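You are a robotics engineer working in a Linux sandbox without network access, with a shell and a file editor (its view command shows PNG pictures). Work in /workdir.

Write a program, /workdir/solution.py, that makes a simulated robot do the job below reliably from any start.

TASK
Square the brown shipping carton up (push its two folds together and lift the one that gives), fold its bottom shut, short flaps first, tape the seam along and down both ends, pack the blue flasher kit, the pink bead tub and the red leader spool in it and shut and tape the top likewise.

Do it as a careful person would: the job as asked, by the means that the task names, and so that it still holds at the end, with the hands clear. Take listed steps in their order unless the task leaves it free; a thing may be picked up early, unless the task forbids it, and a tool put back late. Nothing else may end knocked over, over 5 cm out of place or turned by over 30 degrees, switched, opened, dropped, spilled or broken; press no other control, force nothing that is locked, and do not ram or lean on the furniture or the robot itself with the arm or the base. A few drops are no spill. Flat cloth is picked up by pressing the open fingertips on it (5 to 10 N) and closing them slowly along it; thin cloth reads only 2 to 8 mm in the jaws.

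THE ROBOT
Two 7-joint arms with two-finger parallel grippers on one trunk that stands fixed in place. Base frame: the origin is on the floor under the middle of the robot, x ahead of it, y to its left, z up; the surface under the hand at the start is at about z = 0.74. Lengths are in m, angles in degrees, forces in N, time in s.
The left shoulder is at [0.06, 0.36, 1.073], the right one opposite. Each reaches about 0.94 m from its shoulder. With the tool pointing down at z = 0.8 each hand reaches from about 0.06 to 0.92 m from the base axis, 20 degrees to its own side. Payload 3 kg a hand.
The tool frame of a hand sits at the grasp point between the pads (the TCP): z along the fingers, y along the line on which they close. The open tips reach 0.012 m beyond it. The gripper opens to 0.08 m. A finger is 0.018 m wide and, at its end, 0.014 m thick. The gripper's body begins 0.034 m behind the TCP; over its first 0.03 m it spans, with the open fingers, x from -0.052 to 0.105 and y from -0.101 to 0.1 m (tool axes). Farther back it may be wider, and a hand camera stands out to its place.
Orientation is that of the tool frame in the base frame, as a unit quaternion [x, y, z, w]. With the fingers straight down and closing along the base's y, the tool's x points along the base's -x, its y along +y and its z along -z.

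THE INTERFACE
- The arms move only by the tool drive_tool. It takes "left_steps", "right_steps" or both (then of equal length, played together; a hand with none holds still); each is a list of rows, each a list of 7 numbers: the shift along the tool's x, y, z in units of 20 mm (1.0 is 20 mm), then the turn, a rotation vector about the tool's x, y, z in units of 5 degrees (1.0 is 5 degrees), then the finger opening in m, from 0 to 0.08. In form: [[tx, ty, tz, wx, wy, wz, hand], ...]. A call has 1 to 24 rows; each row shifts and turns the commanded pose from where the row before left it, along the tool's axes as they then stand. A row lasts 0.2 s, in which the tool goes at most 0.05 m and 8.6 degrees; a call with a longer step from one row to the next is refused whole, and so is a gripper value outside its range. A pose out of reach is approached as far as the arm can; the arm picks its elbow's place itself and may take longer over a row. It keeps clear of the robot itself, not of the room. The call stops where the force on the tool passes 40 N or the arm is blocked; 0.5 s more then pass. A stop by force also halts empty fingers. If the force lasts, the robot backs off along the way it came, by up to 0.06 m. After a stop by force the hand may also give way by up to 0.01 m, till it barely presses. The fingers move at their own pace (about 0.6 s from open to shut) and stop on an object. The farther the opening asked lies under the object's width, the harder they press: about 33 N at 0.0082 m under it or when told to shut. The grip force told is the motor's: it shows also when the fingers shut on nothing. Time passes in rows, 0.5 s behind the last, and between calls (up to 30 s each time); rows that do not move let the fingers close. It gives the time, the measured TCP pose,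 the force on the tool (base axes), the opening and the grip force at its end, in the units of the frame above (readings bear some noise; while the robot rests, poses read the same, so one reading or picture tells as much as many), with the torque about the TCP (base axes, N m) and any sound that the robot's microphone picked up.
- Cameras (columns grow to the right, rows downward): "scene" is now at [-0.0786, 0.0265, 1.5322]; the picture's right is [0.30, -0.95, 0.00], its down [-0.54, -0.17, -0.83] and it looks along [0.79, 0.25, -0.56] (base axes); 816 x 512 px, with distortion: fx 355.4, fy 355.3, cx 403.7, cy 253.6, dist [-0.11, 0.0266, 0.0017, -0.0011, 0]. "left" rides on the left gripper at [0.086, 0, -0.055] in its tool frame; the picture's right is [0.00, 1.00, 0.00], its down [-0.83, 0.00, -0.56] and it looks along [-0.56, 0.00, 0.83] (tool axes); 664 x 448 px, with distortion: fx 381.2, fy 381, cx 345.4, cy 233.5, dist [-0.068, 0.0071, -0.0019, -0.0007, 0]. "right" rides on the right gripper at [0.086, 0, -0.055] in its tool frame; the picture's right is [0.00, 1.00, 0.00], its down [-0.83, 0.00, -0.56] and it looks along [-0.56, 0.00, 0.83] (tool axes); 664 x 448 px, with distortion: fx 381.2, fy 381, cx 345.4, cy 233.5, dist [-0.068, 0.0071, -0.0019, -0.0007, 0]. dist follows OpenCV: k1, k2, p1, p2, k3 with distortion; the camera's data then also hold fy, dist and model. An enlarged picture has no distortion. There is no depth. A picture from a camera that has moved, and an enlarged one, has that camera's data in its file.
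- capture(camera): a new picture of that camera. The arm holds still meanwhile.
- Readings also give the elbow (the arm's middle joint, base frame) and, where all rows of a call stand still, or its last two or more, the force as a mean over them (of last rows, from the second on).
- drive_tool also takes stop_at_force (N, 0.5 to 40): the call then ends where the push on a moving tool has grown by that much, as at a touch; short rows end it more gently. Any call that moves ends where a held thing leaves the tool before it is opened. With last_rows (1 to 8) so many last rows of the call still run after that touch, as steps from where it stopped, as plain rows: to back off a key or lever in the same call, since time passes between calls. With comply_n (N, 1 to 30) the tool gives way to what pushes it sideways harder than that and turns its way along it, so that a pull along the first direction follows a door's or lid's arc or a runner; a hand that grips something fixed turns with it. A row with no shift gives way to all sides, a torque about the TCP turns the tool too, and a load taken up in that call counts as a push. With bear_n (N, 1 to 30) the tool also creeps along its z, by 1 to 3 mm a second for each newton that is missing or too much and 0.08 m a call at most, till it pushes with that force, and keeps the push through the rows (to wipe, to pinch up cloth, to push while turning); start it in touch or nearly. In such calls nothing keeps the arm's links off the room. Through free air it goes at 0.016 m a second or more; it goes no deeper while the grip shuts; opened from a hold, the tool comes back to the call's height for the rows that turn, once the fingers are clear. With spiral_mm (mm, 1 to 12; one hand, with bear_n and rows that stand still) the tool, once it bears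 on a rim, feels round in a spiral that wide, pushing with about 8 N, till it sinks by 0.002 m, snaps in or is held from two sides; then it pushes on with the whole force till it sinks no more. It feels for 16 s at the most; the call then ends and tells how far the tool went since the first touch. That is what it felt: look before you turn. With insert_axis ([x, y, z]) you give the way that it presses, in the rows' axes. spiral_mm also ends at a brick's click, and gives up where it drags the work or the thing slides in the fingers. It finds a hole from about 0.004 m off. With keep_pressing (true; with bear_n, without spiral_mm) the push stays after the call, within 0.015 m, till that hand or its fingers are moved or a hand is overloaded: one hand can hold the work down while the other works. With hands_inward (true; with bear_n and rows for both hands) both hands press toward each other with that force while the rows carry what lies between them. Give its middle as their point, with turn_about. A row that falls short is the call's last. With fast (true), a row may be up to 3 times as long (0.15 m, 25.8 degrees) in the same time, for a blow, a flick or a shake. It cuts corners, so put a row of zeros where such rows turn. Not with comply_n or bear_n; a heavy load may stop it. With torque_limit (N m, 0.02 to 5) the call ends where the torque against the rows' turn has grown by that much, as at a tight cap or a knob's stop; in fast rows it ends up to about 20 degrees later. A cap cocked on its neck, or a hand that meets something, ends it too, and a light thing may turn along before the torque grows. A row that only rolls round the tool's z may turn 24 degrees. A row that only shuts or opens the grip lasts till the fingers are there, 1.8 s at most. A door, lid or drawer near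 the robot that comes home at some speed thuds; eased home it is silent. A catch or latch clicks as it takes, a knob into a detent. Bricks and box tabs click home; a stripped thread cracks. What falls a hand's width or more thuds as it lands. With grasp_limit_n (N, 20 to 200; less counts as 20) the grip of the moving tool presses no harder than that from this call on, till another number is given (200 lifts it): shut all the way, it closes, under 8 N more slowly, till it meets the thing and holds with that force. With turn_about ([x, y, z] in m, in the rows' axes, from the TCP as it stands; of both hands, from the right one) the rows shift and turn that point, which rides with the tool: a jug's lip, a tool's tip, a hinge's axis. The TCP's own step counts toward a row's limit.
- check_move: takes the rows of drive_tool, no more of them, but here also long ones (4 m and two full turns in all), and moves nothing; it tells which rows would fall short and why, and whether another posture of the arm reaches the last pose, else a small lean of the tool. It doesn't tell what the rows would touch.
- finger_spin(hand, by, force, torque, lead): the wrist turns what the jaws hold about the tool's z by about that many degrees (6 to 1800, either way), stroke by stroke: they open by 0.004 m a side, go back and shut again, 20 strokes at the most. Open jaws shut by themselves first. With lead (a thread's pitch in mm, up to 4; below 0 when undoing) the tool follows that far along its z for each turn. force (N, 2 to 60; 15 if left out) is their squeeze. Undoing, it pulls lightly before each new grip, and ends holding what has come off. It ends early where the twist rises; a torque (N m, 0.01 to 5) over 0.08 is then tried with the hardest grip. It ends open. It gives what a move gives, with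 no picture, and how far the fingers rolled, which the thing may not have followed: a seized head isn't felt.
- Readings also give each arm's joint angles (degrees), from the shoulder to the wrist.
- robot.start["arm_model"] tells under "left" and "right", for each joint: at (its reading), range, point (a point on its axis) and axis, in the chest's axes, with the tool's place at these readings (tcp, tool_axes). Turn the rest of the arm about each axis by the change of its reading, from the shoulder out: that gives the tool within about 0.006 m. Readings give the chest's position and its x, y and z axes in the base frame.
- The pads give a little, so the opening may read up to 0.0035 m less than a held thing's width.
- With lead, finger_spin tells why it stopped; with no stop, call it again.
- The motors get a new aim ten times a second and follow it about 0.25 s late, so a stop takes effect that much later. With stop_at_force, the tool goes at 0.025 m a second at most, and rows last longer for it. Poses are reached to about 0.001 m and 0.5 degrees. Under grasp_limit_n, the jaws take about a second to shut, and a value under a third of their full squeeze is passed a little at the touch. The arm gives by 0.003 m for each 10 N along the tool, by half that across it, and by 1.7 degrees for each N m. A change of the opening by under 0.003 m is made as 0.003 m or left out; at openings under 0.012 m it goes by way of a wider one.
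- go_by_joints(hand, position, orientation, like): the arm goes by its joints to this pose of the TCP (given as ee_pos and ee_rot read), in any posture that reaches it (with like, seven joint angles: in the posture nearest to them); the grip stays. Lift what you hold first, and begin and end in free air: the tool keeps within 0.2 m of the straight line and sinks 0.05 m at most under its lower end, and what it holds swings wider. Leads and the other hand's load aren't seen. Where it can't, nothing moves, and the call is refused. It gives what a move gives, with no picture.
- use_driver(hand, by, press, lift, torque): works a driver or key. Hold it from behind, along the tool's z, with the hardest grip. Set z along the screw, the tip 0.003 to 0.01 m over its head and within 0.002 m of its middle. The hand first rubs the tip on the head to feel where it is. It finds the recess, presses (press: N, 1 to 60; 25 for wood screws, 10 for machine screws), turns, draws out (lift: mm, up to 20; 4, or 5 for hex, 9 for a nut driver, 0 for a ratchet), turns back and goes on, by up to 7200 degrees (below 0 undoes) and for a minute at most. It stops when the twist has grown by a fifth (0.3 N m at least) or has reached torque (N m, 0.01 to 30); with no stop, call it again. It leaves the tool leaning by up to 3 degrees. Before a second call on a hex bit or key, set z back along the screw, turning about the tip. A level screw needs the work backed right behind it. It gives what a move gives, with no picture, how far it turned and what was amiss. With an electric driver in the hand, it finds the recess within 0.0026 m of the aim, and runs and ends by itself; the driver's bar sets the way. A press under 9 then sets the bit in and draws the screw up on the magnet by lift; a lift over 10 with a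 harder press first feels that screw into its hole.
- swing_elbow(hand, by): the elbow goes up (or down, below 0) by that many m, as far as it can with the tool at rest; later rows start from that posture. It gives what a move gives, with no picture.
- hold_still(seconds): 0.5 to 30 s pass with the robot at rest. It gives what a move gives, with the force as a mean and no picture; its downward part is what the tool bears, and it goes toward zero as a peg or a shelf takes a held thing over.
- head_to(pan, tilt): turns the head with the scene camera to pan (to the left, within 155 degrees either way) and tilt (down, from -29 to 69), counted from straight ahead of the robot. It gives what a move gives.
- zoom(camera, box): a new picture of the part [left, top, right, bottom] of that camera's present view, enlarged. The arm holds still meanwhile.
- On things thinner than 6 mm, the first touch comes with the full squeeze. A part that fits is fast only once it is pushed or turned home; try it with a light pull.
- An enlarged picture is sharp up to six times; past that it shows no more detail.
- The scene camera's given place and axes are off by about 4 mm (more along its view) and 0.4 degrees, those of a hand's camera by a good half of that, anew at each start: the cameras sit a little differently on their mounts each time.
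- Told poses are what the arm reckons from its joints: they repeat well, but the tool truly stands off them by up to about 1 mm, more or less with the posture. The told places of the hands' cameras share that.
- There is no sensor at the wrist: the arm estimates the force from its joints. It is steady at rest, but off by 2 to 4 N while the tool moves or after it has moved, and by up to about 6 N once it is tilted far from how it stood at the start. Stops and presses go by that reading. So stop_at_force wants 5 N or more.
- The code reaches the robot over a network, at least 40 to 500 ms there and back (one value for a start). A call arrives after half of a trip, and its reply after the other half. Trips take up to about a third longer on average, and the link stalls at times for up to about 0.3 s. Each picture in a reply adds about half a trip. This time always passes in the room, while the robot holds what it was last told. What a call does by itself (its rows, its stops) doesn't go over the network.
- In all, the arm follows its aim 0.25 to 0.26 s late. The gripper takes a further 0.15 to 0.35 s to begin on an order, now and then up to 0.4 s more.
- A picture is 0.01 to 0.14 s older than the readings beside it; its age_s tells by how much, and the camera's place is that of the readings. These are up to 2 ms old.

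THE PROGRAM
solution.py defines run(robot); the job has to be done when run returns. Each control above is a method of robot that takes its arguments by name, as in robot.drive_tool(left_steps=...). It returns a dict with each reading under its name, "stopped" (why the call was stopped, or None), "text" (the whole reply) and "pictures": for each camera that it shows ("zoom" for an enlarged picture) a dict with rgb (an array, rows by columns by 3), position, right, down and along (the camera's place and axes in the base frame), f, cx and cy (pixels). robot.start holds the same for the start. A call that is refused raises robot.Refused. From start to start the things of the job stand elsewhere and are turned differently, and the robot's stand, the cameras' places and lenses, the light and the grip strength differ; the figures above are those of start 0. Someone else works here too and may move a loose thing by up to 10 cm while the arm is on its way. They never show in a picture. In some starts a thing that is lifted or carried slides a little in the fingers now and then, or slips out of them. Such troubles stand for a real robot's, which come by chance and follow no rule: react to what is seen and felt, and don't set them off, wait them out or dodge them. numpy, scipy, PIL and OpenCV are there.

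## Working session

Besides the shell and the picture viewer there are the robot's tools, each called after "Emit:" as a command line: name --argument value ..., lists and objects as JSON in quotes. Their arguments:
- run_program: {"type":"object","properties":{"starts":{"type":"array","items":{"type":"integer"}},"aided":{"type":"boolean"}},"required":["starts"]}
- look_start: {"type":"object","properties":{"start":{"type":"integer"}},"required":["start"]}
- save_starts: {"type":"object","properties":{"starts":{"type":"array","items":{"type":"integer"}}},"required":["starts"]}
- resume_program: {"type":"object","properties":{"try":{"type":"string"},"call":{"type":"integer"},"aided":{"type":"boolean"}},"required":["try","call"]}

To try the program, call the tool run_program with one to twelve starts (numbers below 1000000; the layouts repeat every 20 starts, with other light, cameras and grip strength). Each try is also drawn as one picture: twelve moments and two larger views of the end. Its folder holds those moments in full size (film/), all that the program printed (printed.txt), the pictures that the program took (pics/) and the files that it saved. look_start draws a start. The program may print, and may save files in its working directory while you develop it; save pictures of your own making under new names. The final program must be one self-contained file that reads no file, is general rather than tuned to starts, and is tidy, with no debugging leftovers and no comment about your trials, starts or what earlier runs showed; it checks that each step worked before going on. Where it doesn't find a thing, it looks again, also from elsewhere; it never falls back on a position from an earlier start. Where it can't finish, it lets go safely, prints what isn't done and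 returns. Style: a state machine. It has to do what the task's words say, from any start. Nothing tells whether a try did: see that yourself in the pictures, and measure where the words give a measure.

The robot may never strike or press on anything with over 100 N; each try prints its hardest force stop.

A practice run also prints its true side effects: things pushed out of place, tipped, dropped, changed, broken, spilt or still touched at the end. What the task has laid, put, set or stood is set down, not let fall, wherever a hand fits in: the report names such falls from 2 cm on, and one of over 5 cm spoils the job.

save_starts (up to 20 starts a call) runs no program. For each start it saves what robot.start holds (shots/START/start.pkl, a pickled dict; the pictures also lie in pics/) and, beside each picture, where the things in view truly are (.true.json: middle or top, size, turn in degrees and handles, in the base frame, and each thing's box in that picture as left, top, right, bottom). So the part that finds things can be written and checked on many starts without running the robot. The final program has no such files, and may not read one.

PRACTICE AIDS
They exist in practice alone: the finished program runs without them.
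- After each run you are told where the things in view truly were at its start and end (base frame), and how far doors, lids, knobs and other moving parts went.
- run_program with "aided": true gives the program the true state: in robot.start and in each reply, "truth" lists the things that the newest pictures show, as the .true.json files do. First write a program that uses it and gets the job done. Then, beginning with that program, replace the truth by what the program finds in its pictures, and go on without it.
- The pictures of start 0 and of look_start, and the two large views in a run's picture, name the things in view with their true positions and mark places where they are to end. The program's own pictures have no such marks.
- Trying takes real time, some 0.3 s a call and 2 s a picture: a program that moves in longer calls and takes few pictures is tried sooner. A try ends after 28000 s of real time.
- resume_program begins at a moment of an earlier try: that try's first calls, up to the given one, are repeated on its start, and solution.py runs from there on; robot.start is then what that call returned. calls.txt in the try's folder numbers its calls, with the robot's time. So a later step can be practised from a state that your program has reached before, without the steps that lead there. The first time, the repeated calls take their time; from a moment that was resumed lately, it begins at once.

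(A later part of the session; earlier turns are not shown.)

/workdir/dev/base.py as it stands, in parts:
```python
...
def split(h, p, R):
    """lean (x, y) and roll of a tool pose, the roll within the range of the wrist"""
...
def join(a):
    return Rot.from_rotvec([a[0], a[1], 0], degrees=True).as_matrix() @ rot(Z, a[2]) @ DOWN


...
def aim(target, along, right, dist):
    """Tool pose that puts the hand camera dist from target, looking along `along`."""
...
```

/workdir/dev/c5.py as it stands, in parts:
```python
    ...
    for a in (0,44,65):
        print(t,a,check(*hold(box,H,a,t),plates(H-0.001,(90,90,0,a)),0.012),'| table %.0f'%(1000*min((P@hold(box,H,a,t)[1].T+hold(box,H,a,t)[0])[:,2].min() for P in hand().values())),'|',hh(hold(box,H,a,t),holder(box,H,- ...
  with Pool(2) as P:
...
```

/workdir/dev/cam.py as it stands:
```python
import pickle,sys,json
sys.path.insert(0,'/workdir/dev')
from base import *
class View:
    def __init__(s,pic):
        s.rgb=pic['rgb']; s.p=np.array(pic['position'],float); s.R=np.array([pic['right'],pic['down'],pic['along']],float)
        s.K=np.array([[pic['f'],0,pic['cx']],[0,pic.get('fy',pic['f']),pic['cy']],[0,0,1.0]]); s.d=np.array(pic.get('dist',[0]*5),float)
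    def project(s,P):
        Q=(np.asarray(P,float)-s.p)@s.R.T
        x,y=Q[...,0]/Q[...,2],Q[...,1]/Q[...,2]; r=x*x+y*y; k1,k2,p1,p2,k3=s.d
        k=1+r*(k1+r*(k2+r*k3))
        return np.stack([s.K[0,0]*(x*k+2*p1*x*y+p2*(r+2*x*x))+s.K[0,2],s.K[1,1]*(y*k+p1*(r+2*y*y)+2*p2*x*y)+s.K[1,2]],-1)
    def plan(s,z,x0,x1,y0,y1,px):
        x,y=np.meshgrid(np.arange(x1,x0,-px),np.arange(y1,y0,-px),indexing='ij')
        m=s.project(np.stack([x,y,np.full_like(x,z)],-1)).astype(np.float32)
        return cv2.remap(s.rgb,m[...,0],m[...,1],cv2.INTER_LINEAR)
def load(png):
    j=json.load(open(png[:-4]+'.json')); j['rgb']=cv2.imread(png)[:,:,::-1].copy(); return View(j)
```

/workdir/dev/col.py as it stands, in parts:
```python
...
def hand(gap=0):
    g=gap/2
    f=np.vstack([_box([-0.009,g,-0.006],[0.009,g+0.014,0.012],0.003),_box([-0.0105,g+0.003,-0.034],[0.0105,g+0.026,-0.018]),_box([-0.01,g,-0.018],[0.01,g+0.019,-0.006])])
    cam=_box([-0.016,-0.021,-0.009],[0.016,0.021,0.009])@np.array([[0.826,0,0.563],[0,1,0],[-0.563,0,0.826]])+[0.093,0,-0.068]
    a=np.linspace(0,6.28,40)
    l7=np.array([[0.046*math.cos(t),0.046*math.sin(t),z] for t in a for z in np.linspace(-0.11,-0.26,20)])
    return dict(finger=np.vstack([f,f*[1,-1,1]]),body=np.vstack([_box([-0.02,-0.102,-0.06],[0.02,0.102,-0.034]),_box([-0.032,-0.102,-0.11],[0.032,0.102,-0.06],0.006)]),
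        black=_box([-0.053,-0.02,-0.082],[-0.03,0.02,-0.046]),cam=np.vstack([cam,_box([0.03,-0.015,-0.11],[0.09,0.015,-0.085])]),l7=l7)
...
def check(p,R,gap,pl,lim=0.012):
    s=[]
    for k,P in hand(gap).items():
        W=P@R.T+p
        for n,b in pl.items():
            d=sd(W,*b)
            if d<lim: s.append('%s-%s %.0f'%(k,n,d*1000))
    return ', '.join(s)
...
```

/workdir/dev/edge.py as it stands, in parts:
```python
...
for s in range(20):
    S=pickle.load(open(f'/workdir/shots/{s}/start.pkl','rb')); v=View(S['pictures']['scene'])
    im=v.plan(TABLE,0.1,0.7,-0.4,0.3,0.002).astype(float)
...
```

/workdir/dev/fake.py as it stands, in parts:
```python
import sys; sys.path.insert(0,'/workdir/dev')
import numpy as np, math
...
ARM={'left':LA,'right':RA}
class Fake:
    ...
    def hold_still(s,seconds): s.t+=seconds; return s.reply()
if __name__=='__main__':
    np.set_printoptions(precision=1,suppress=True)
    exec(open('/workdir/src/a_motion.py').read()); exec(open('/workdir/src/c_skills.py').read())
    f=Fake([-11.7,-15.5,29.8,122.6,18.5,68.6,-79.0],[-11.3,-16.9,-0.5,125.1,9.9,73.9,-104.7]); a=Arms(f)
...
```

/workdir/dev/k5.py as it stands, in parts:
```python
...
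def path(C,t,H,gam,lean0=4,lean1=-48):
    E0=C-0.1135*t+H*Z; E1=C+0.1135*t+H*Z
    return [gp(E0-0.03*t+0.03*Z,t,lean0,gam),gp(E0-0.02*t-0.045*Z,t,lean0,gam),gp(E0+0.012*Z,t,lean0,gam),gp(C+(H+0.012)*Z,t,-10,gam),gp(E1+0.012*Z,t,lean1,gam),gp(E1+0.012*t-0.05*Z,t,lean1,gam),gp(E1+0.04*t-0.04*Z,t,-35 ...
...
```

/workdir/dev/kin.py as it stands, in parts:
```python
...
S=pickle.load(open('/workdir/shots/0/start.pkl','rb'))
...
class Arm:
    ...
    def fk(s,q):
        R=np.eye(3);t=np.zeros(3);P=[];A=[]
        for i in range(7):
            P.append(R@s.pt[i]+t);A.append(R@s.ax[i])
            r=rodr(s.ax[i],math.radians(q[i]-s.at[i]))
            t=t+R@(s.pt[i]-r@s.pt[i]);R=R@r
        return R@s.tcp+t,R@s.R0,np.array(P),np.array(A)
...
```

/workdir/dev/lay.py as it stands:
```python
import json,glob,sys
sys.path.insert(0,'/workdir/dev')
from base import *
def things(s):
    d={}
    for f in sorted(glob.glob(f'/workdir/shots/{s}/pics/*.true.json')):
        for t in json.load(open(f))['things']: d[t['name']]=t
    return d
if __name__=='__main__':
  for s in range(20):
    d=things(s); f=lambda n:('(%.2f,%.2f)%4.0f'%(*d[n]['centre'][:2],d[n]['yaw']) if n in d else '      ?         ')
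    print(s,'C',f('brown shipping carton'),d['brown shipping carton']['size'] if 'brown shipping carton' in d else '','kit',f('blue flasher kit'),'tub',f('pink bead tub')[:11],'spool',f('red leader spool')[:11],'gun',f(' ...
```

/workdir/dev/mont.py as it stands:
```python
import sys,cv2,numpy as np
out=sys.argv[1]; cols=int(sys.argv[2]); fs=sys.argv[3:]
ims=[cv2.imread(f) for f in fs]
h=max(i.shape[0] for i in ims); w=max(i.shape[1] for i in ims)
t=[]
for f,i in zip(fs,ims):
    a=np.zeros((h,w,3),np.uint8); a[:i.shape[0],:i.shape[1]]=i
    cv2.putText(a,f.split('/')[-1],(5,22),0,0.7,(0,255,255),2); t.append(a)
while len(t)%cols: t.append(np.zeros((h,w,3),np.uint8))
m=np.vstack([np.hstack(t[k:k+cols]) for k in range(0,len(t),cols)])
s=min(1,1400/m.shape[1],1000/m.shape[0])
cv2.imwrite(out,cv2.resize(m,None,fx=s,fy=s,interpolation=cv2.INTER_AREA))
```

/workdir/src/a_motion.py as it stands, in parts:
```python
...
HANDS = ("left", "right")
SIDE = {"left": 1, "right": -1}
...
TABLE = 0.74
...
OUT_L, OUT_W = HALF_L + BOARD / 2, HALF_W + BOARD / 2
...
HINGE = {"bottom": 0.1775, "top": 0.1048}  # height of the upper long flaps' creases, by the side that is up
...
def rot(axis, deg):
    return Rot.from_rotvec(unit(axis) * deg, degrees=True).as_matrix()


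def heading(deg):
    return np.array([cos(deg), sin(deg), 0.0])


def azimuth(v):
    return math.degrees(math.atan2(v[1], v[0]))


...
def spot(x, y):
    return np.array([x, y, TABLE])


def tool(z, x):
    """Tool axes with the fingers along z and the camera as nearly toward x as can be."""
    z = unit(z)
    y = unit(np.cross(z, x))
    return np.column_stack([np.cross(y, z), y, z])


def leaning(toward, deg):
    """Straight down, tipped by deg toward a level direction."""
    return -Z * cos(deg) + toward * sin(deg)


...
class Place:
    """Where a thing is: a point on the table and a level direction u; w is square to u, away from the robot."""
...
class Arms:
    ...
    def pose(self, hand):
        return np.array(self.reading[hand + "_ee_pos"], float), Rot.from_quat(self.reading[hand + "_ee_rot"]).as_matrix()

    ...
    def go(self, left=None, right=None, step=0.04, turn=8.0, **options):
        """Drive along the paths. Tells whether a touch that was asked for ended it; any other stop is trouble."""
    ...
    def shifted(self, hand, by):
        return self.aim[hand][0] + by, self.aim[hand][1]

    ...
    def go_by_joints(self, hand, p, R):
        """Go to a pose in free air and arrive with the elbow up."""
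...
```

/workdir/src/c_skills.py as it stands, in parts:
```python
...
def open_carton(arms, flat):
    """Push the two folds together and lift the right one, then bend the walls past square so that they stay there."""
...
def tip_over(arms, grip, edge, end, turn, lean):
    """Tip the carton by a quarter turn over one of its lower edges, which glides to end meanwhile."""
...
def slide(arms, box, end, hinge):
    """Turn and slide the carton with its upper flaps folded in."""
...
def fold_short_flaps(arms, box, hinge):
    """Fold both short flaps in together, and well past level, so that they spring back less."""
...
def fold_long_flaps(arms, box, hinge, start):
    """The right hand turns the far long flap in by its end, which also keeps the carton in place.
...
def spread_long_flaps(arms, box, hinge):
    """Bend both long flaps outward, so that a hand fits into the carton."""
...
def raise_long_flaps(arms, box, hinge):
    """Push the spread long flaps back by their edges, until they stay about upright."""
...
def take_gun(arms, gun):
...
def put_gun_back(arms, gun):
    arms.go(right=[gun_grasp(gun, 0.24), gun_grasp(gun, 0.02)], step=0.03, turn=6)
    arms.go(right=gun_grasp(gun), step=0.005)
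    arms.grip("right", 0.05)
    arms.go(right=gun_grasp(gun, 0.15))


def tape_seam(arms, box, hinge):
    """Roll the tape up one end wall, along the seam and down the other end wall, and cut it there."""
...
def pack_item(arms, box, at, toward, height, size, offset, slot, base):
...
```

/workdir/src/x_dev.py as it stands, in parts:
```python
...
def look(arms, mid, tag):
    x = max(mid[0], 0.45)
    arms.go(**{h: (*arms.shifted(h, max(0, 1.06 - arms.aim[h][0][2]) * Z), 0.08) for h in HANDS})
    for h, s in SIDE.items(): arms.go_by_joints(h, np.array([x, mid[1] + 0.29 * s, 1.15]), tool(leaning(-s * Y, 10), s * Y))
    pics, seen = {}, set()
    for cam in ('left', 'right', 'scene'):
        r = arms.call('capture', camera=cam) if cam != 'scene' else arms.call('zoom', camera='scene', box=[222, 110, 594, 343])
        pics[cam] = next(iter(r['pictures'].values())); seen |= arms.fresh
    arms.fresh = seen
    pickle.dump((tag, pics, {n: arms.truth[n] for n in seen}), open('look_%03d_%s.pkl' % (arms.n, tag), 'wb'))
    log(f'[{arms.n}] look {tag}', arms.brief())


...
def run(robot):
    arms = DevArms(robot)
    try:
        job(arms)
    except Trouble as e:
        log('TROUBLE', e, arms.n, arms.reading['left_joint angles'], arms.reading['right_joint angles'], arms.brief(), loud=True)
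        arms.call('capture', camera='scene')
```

```bash
cd /workdir; cat > dev/screen.py <<'E'
import sys,pickle; sys.path.insert(0,'/workdir/dev')
from fake import *
from lay import things
import col
from multiprocessing import Pool
exec(open('/workdir/src/a_motion.py').read()); exec(open('/workdir/src/c_skills.py').read())
EDGE=[.395,.295,.345,.395,.345,.345,.345,.395,.245,.245,.345,.245,.295,.245,.295,.295,.295,.245,.395,.245]
class A2(Arms):
    k=0
    def torque(s,h): s.k+=1; return np.array([s.k*0.1,0,0])
    def force(s,h): s.k+=1; return np.array([0,0,s.k*2.])
HP={g:np.vstack([v[::7] for v in col.hand(g).values()]) for g in (0,0.04,0.08)}
def seg(a,b,n=8): return np.linspace(a,b,n)
def cloud(h,q,o):
    p,R,P,_=ARM[h].fk(q); H=HP[min(HP,key=lambda g:abs(g-o))]@R.T+p
    return H,np.vstack([seg(P[1],P[3]),seg(P[3],P[5]),seg(P[5],p-0.2*R[:,2],4)]),P
from scipy.spatial import cKDTree
def screen(s):
    T=things(s); S=pickle.load(open(f'/workdir/shots/{s}/start.pkl','rb')); edge=EDGE[s]
    if 'brown shipping carton' not in T:
        w=T['brown shipping carton front top flap']; T['brown shipping carton']={'centre':np.array(w['centre'])-0.089*heading(azimuth(w['axis'])+90),'yaw':azimuth(w['axis'])}
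    T.setdefault('red tape gun',{'centre':[0.48,-0.31,0.769],'yaw':10,'size':[0.307,0.125,0.058]})
    pl=lambda n:Place(spot(*T[n]['centre'][:2]),heading(T[n]['yaw']))
    f=Fake(S['left_joint angles'],S['right_joint angles']); a=A2(f); out=[]
    obst={n:(np.array(T[n]['centre']),rot(Z,T[n]['yaw']),np.array(T[n]['size'])/2) for n in ('blue flasher kit','pink bead tub','red leader spool','red tape gun','carton leaflet') if n in T}
    if 'carton leaflet' in obst:
        c,R,h=obst['carton leaflet']; obst['carton leaflet']=(c,R,h)
    cy=T['red tape gun']['centre'][1]+0.27
    work=Place(spot(max(edge+0.12,0.45),cy),Y); tx=max(edge+0.14,0.40); tape=Place(spot(tx,cy+0.01),heading(np.interp(tx,[0.385,0.45,0.535],[63,48,28])))
    def play(name,*gens,skip=()):
        k=len(f.trace); msg=[]
        try:
            for g in gens:
                for _ in (g() or ()): pass
        except Trouble as e: msg.append('TROUBLE %s'%e)
        m={h:(99,0) for h in ARM}; ey=0; aa=9; ob={}; tb=9
        for t in f.trace[k::2]:
            C={h:cloud(h,*t[h]) for h in ARM}
            for h in ARM:
                d=np.minimum(t[h][0]-ARM[h].rng[:,0],ARM[h].rng[:,1]-t[h][0]); m[h]=min(m[h],(d.min(),d.argmin()+1))
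                for n,b in obst.items():
                    if n not in skip: ob[n]=min(ob.get(n,(9,)),(col.sd(C[h][0],*b),h[0]),(col.sd(C[h][1],*b)-0.055,h[0]+'arm'))
                tb=min(tb,C[h][1][:,2].min()-0.055-TABLE)
            ey=max(ey,C['left'][2][3][1]); L,R=C['left'],C['right']
            aa=min(aa,cKDTree(L[0]).query(R[0])[0].min(),cKDTree(L[1]).query(R[1])[0].min()-0.11,cKDTree(L[0]).query(R[1])[0].min()-0.055,cKDTree(L[1]).query(R[0])[0].min()-0.055)
        msg+=['%s j%d %.0f'%(h[0],v[1],v[0]) for h,v in m.items() if v[0]<4]
        if ey>0.41: msg.append('elbow %.2f'%ey)
        if aa<0.012: msg.append('arms %.0f'%(aa*1000))
        if tb<0.02: msg.append('table %.0f'%(tb*1000))
        msg+=['%s-%s %.0f'%(v[1],n.split()[-1],v[0]*1000) for n,v in ob.items() if v[0]<0.012]
        if msg: out.append(name+': '+', '.join(msg))
    def look():
        a.go(**{h:(*a.shifted(h,max(0,1.06-a.aim[h][0][2])*Z),0.08) for h in HANDS})
        for h,sd in SIDE.items(): a.go_by_joints(h,np.array([max(work.at[0],0.45),cy+0.29*sd,1.15]),tool(leaning(-sd*Y,10),sd*Y))
    flat=pl('brown shipping carton'); flat.u=-flat.u
    play('open',look,lambda:open_carton(a,flat))
    b=replace(flat,at=flat(-0.1))
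    play('stand',look,lambda:tip_over(a,b(0,-0.035,0.135),replace(b,at=b(0,0.1255)),replace(work,at=work(0,-OUT_W)),90,10))
    gun=pl('red tape gun')
    def shut(up,start):
        H=HINGE[up]
        play(up+' short',look,lambda:fold_short_flaps(a,work,H))
        if start: play('raise',look,lambda:raise_long_flaps(a,work,H))
        play(up+' long',look,lambda:fold_long_flaps(a,work,H,start))
        play(up+' slide',look,lambda:slide(a,work,tape,H))
        play(up+' tape',look,lambda:take_gun(a,gun),lambda:tape_seam(a,tape,H),lambda:put_gun_back(a,gun),skip=('red tape gun',))
    shut('bottom',0)
    play('back',look,lambda:slide(a,tape,work,HINGE['bottom']))
    xb=max(edge+0.05,0.40); b=work
    play('lay',look,lambda:tip_over(a,b(0,0.055,0.16),replace(b,at=b(0,-OUT_W)),Place(spot(xb+0.179,cy),Y),-90,-78))
    b=Place(spot(xb+0.179-0.1255,cy),Y)
    play('upright',look,lambda:tip_over(a,b(0,0.033,0.135),replace(b,at=b(0,-0.0533)),replace(work,at=work(0,OUT_W)),-90,-70))
    play('spread',look,lambda:spread_long_flaps(a,work,HINGE['top']))
    ITEMS={'blue flasher kit':(0.03,0.05),'pink bead tub':(0.034,0.052),'red leader spool':(0.032,0.056)}
    for k,(name,slot,base,offset) in enumerate((('blue flasher kit',-0.002,0.004,0.014),('pink bead tub',-0.03,0.034,0),('red leader spool',0.03,0.034,0))):
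        it=pl(name); toward=-X if k else it.u*np.sign(it.u@heading(200)); obst.pop(name)
        play(name[-4:],look,lambda:pack_item(a,work,it.at,toward,*ITEMS[name],offset,slot,base))
    shut('top',-14)
    return '%d: '%s+' | '.join(out)
if __name__=='__main__':
    with Pool(2) as P:
        for r in P.imap(screen,[int(x) for x in sys.argv[1:]] or range(20)): print(r,flush=True)
E
time OMP_NUM_THREADS=1 python3 dev/screen.py
```

```text
0: open: l-tub 1, r-gun -1 | stand: r-gun -0 | bottom tape: rarm-leaflet -2 | lay: r-gun -0 | upright: r-gun -25 | top long: r-gun 10 | top tape: r-leaflet -25
1: open: l-tub 5, r-gun -11 | stand: r-gun 4 | bottom tape: r-leaflet -2 | lay: r-gun -2 | upright: l-spool -8, r-gun -25 | top long: r-gun 10 | top tape: l j7 2, r-leaflet -22
2: open: r-gun -5 | stand: r-gun 4 | bottom tape: rarm-leaflet 1 | lay: r-gun -2 | upright: l-spool 11, r-gun -27 |  kit: l-leaflet -29 | top long: r-gun 7 | top tape: r-leaflet -31
3: open: l-tub 3, r-gun 7 | stand: r-gun -0 | lay: r-gun -2 | upright: l-spool 10, r-gun -28 | top long: r-gun 1
4: open: l-tub 8, l-spool 5, r-gun -17 | stand: r-gun -0 | bottom tape: rarm-leaflet -13 | upright: l-spool -6, r-gun -18 | top tape: r-leaflet -40
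5: open: l-tub 9, r-gun 2 | stand: r-gun -0 | bottom tape: rarm-leaflet -24 | lay: r-gun -1 | upright: l-spool -1, r-gun -28 | top long: r-gun 2 | top tape: TROUBLE a pose is out of reach, r-leaflet -63
6: open: l-tub -3, r-gun -11 | stand: r-gun -0 | bottom tape: rarm-leaflet -24 | lay: r-gun -2 | upright: l-spool 8, r-gun -21 | top tape: rarm-leaflet -66
7: open: l-tub 6, r-gun 7 | stand: r-gun 3 | lay: r-gun -1 | upright: l-spool 1, r-gun -20 | top tape: r-leaflet 6
8: open: elbow 0.47, l-tub 4, r-gun 7 | stand: r j4 4, elbow 0.50, r-gun 0 | bottom tape: l j7 0, rarm-leaflet -17 | lay: r-gun -2 | upright: l-spool 2, r-gun -29 | spread: r-leaflet -6 | raise: r-leaflet -11 | top long: r-gun -1 | top tape: l j7 0, r-leaflet -48
9: open: elbow 0.45, l-tub 3, r-gun -11 | stand: elbow 0.48, r-gun -0 | bottom tape: l j7 0, r-leaflet 8 | lay: r-gun -2 | upright: l-tub 3, r-gun -29 | spread: r-leaflet 8 | raise: r-leaflet -18 | top long: r-gun 2 | top tape: l j7 0, r-leaflet -12
10: open: elbow 0.45, l-spool 6, r-gun 7 | stand: elbow 0.47, r-gun -0 | bottom slide: l-leaflet 4 | bottom tape: rarm-leaflet -24 | back: l-leaflet 4 | lay: r-gun -2 | upright: r-gun -29 | top long: r-gun 2 | top slide: l-leaflet 2 | top tape: rarm-leaflet -62
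11: open: l-tub 4, r-gun 7 | stand: r-gun -0 | bottom tape: l j7 0, rarm-leaflet -24 | lay: r-gun -2 | upright: l-spool 8, r-gun -29 | spread: r-leaflet -9 | raise: r-leaflet -37 | top long: r-gun -5 | top tape: l j7 0, rarm-leaflet -69
12: open: l-spool 6, r-gun -6 | stand: r-gun -0 | bottom tape: rarm-leaflet -19 | lay: r-gun -2 | upright: l-spool -8, r-gun -28 |  kit: larm-leaflet 1 | raise: r-leaflet 8 | top long: r-gun 6 | top tape: l j7 2, r-leaflet -55
13: open: elbow 0.47, l-spool 8, r-gun 7 | stand: elbow 0.50, r-gun -0 | bottom tape: l j7 0, r-leaflet -15 | lay: r-gun -2 | upright: r-gun -29 | raise: r-leaflet -17 | top long: r-gun -3 | top tape: l j7 0, r-leaflet -43
14: open: l-tub 3, r-gun 7 | stand: r-gun 8 | bottom tape: rarm-leaflet -22 | lay: r-gun -2 | upright: r-gun -29 |  kit: larm-leaflet -7 | raise: r-leaflet 4 | top tape: l j7 3, r-leaflet -61
15: open: l-tub 3, r-gun 7 | stand: r-gun -0 | lay: r-gun -2 | upright: l-spool -12, r-gun -29 |  kit: l-tub 8 | top long: r-gun -1 | top tape: l j7 3
16: open: elbow 0.53, l-spool -6, r-gun -11 | stand: elbow 0.55, r-gun -0 | bottom tape: TROUBLE a pose is out of reach | back: arms -1 | lay: r-gun -2 | upright: l-spool -14, r-gun -29 | top tape: TROUBLE a pose is out of reach, l j7 0
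17: open: elbow 0.55, l-spool 5, r-gun 2 | stand: elbow 0.57, r-gun -0 | bottom tape: TROUBLE a pose is out of reach, l j7 0 | back: l j7 4, arms -12 | lay: r-gun -2 | upright: r-gun -29 | top long: r-gun 7 | top tape: TROUBLE a pose is out of reach, l j7 0
18: open: l-tub 4, r-gun -5 | stand: r-gun -0 | lay: r-gun -2 | upright: l-spool 11, r-gun -28 | top long: r-gun -4
19: open: elbow 0.54, l-spool 5, r-gun 7 | stand: elbow 0.56, r-gun -0 | bottom tape: l j7 0, rarm-leaflet -24 | lay: r-gun -2 | upright: l-spool -8, r-gun -29 | spread: r-leaflet -4 | raise: r-leaflet -35 | top long: r-gun 0 | top tape: l j7 0, r-leaflet -63
real	0m54.705s
user	1m44.389s
sys	0m0.153s
```

```bash
cd /workdir; cat > /tmp/t1.py <<'E'
import sys,pickle; sys.path.insert(0,'/workdir/dev')
from screen import *
np.set_printoptions(precision=2,suppress=True,linewidth=200)
s=17
T=things(s); S=pickle.load(open(f'/workdir/shots/{s}/start.pkl','rb')); edge=EDGE[s]
print(LA.rng.T, LA.pt, S['left_ee_pos'])
pl=lambda n:Place(spot(*T[n]['centre'][:2]),heading(T[n]['yaw']))
f=Fake(S['left_joint angles'],S['right_joint angles']); a=A2(f)
cy=T['red tape gun']['centre'][1]+0.27
def pr(t): print(t,f.q['left'].round(),LA.fk(f.q['left'])[2][3],LA.fk(f.q['left'])[2][5],a.pose('left')[0],'|',f.q['right'].round())
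for h,sd in SIDE.items(): a.go_by_joints(h,np.array([0.45,cy+0.29*sd,1.15]),tool(leaning(-sd*Y,10),sd*Y))
pr('look')
flat=pl('brown shipping carton'); flat.u=-flat.u
for t in open_carton(a,flat): pr(t)
E
python3 /tmp/t1.py; python3 dev/mont.py /tmp/a.png 2 shots/17/pics/000_scene.png shots/11/pics/000_scene.png shots/4/pics/000_scene.png shots/6/pics/000_scene.png
```

```text
[[-164.  -99. -164.    6. -164.  -33. -209.]
 [ 164.   99.  164.  174.  164.  179.  119.]] [[0.06 0.36 1.07]
 [0.06 0.36 1.07]
 [0.07 0.36 1.39]
 [0.15 0.34 1.39]
 [0.5  0.27 1.21]
 [0.5  0.27 1.21]
 [0.58 0.25 1.11]] [0.4109, 0.4211, 1.0485]
look [ 14. -30.  -4. 137.   8.  71. -81.] [-0.02  0.39  1.39] [0.36 0.31 1.35] [0.45 0.26 1.15] | [  6. -31.  -4. 138.   8.  73. -90.]
hover [ 16.  -8.  13. 162.   4.  26. -60.] [0.09 0.33 1.4 ] [0.31 0.22 1.09] [0.38 0.18 0.88] | [ 10.  -6.  12. 159.   3.  27. -76.]
squeezed [ 25.  21.   3. 156. -16.   3. -42.] [0.23 0.28 1.34] [0.32 0.22 0.96] [0.39 0.16 0.75] | [ 18.  22.   3. 154. -14.   5. -61.]
lifted [-16.  28.  30. 160. -21. -10. -54.] [0.27 0.38 1.32] [0.31 0.28 0.94] [0.39 0.17 0.76] | [ 17.  -1.  18. 151.   0.  29. -61.]
rest [-16.  28.  30. 160. -21. -10. -54.] [0.27 0.38 1.32] [0.31 0.28 0.94] [0.39 0.17 0.76] | [ 11.  -3.  16. 157.  36.  24. -11.]
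nest [-16.  28.  30. 160. -21. -10. -54.] [0.27 0.38 1.32] [0.31 0.28 0.94] [0.39 0.17 0.76] | [ 11.  12.  19. 154.  47.  12. -21.]
n60 [-16.  28.  30. 160. -21. -10. -54.] [0.27 0.38 1.32] [0.31 0.28 0.94] [0.39 0.17 0.76] | [ 12.   1.  22. 152.  59.  25. -24.]
shifted [  2.  30.  28. 152. -12.  -8. -47.] [0.28 0.31 1.31] [0.32 0.19 0.94] [0.39 0.08 0.76] | [  5.  -4.  15. 157.  54.  32. -34.]
n84 [-18.  42.  37. 153. -24. -20. -52.] [0.32 0.39 1.26] [0.31 0.23 0.91] [0.39 0.08 0.76] | [  8.  -5.  19. 156.  54.  31. -25.]
pressed [-18.  42.  37. 153. -24. -20. -52.] [0.32 0.39 1.26] [0.31 0.23 0.91] [0.39 0.08 0.76] | [  8.  -5.  19. 155.  55.  31. -26.]
left gone [-116.   45.  132.  160.  -38.   60.  -38.] [0.03 0.55 1.34] [0.32 0.32 1.2 ] [0.38 0.26 0.99] | [  8.  -5.  19. 155.  55.  31. -26.]
n134 [-116.   45.  132.  160.  -38.   60.  -38.] [0.03 0.55 1.34] [0.32 0.32 1.2 ] [0.38 0.26 0.99] | [ 16.  10.  26. 147.  61.  18. -22.]
free [-116.   45.  132.  160.  -38.   60.  -38.] [0.03 0.55 1.34] [0.32 0.32 1.2 ] [0.38 0.26 0.99] | [  5. -22.  16. 154.  42.  49. -14.]
```

View /tmp/a.png

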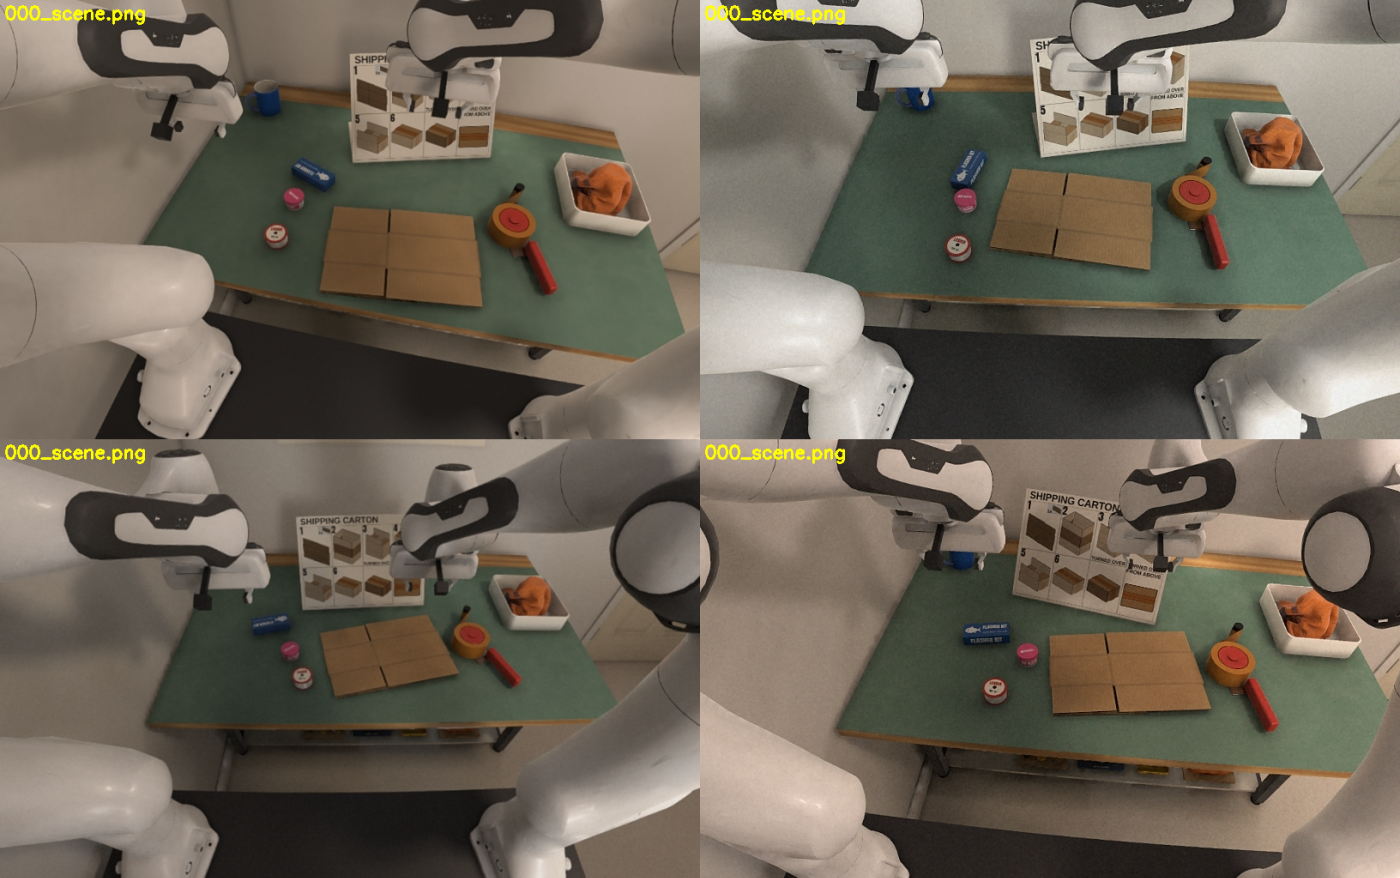

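```bash
cd /workdir; cat > /tmp/t2.py <<'E'
import sys,pickle; sys.path.insert(0,'/workdir/dev')
from cam import *
from lay import things
EDGE=[.395,.295,.345,.395,.345,.345,.345,.395,.245,.245,.345,.245,.295,.245,.295,.295,.295,.245,.395,.245]
ims=[]
for s in range(20):
    S=pickle.load(open(f'/workdir/shots/{s}/start.pkl','rb')); v=View(S['pictures']['scene']); e=EDGE[s]
    im=v.plan(TABLE,e-0.03,e+0.67,-0.9,0.6,0.004).copy()
    for y in np.arange(-0.8,0.6,0.1): 
        c=int((0.6-y)/0.004); im[-8:,c]=(255,255,0) if abs(y)>0.01 else (255,0,0)
    cv2.putText(im,str(s),(3,15),0,0.5,(255,255,0),1); ims.append(im[:175,:375])
cv2.imwrite('/tmp/a.png',np.vstack([np.hstack(ims[k:k+4]) for k in range(0,20,4)])[:,:,::-1])
print(set(n for s in range(20) for n in things(s)))
E
python3 /tmp/t2.py
```

```text
{'brown shipping carton front bottom flap', 'brown shipping carton left top flap', 'brown shipping carton front top flap', 'brown shipping carton inside', 'brown shipping carton back top flap', 'brown shipping carton', 'brown shipping carton back bottom flap', 'red leader spool', 'brown shipping carton left wall', 'carton leaflet', 'red tape gun', 'pink bead tub', 'mug', 'brown shipping carton left bottom flap', 'brown shipping carton back wall', 'blue flasher kit'}
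```

View /tmp/a.png

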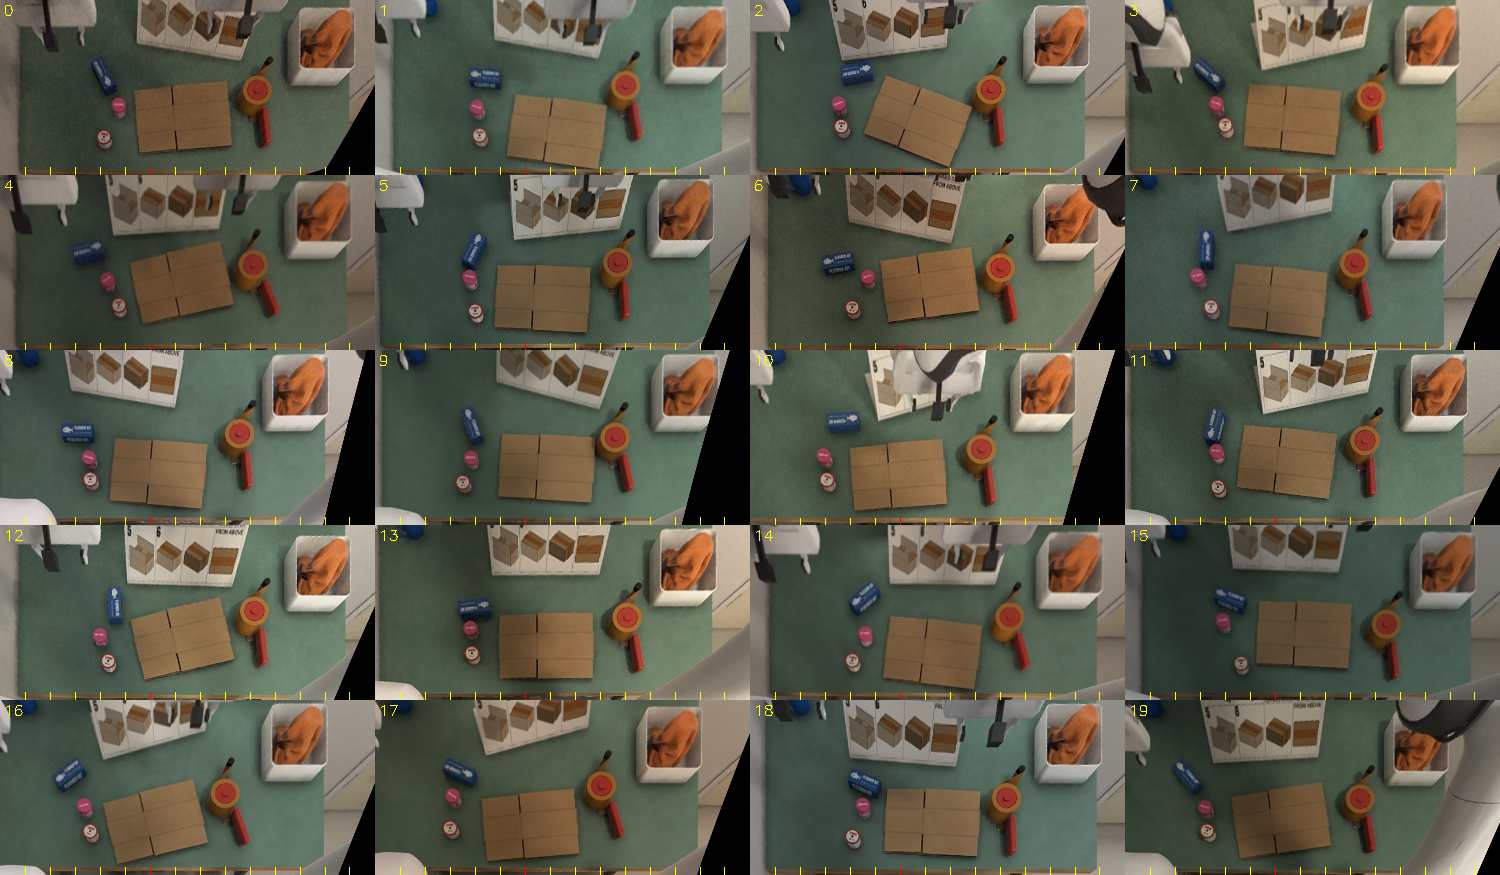

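```bash
cd /workdir; cat > /tmp/t3.py <<'E'
import sys,pickle,glob; sys.path.insert(0,'/workdir/dev')
from cam import *
from lay import things
ims=[]
def gunview(v,t,z):
    Q=rot(Z,t['yaw']); x,y=np.meshgrid(np.arange(-0.175,0.175,0.0005),np.arange(0.08,-0.08,-0.0005))
    P=np.stack([x,y,0*x],-1)@Q.T+[*t['centre'][:2],TABLE+z]; m=v.project(P).astype(np.float32)
    im=cv2.remap(v.rgb,m[...,0],m[...,1],cv2.INTER_LINEAR)
    im=np.clip(im*1.5,0,255).astype(np.uint8)
    for k in range(-15,16): 
        c=int(350+k*20); im[:(12 if k%5==0 else 5),c]=255; im[-(12 if k%5==0 else 5):,c]=255
    for k in range(-7,8): im[160+k*20,:(12 if k%5==0 else 5)]=255
    im[160,::6]=255; im[::6,350]=255
    return im
for s in range(20):
    for j in json.load(open(f'shots/{s}/pics/000_right.true.json'))['things']:
        if j['name']=='red tape gun' and j.get('box'): 
            v=load(f'shots/{s}/pics/000_right.png'); print(s,j['box'],j['centre'],v.p.round(2))
            b=j['box']
            if b[0]>0 and b[1]>0 and b[2]<663 and b[3]<447: ims.append(gunview(v,j,0.056))
cv2.imwrite('/tmp/a.png',np.vstack([np.hstack(ims[k:k+2]) for k in range(0,min(6,len(ims)-1),2)])[:,:,::-1])
E
python3 /tmp/t3.py
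```

```text
0 [-10, -13, 203, 303] [0.625, -0.404, 0.769] [ 0.48 -0.18  1.1 ]
1 [-10, 3, 172, 308] [0.54, -0.391, 0.769] [ 0.41 -0.15  1.07]
2 [-11, -11, 161, 274] [0.57, -0.35, 0.769] [ 0.49 -0.11  1.08]
3 [-10, -11, 169, 291] [0.593, -0.379, 0.769] [ 0.45 -0.11  1.12]
4 [-10, -12, 201, 299] [0.576, -0.41, 0.769] [ 0.48 -0.21  1.06]
5 [-10, -11, 168, 290] [0.575, -0.359, 0.769] [ 0.51 -0.14  1.05]
6 [-11, -8, 92, 195] [0.567, -0.396, 0.769] [ 0.59 -0.15  1.04]
7 [71, -14, 255, 243] [0.624, -0.322, 0.769] [ 0.58 -0.17  1.08]
8 [-10, -6, 59, 147] [0.491, -0.337, 0.769] [ 0.52 -0.01  1.12]
9 [77, -13, 226, 187] [0.48, -0.342, 0.769] [ 0.47 -0.16  1.14]
10 [-10, -5, 174, 316] [0.529, -0.315, 0.769] [ 0.39 -0.07  1.07]
11 [-11, -11, 159, 240] [0.467, -0.339, 0.769] [ 0.39 -0.08  1.12]
12 [-9, -11, 157, 163] [0.546, -0.404, 0.769] [ 0.57 -0.16  1.13]
13 [79, -11, 144, 53] [0.46, -0.39, 0.769] [ 0.57 -0.2   1.14]
14 [-10, -12, 183, 293] [0.517, -0.425, 0.769] [ 0.4  -0.19  1.09]
15 [-4, -11, 169, 228] [0.488, -0.431, 0.769] [ 0.42 -0.18  1.14]
16 [-11, -13, 199, 254] [0.506, -0.297, 0.769] [ 0.46 -0.09  1.07]
17 [-11, -11, 157, 222] [0.491, -0.3, 0.769] [ 0.44 -0.03  1.14]
18 [30, -6, 215, 303] [0.584, -0.41, 0.769] [ 0.42 -0.2   1.11]Traceback (most recent call last):
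  File "/tmp/t3.py", line 21, in <module>
    cv2.imwrite('/tmp/a.png',np.vstack([np.hstack(ims[k:k+2]) for k in range(0,min(6,len(ims)-1),2)])[:,:,::-1])
                             ~~~~~~~~~^^^^^^^^^^^^^^^^^^^^^^^^^^^^^^^^^^^^^^^^^^^^^^^^^^^^^^^^^^^^^^^
    return _nx.concatenate(arrs, 0, dtype=dtype, casting=casting)
           ~~~~~~~~~~~~~~~^^^^^^^^^^^^^^^^^^^^^^^^^^^^^^^^^^^^^^^
ValueError: need at least one array to concatenate
```

View /tmp/a.png

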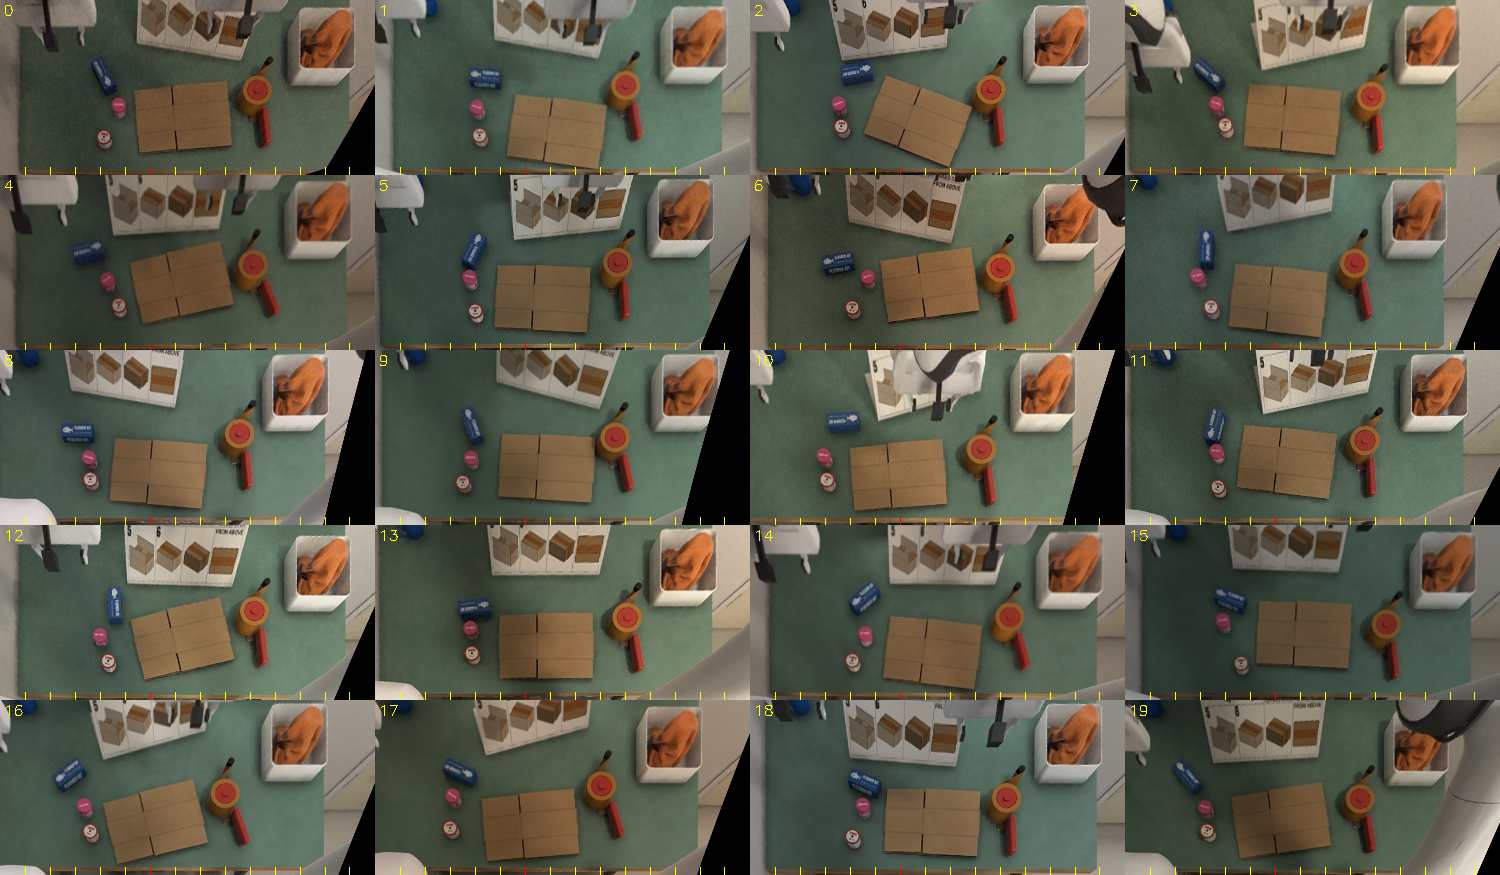

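```bash
cd /workdir; sed -i 's/if b\[0\]>0 and.*: ims/if s in (0,4,7,18): ims/; s/; print(s,j.*$//' /tmp/t3.py; cat >> /tmp/t3.py <<'E'
tag,p,tr=pickle.load(open('runs/048_start0/look_005_flat.pkl','rb'))
ims+= [gunview(View(p[c]),tr['red tape gun'],0.056) for c in ('left','scene')]
cv2.imwrite('/tmp/a.png',np.vstack([np.hstack(ims[k:k+2]) for k in range(0,6,2)])[:,:,::-1])
E
python3 /tmp/t3.py; grep -n "gun" dev/base.py | head
```

```text
215:def gun_grasp(g, xg=-0.04):
216:    t = g.thing('red tape gun')
222:def gunpose(P, n, t, phi, roller=ROLLER):
```

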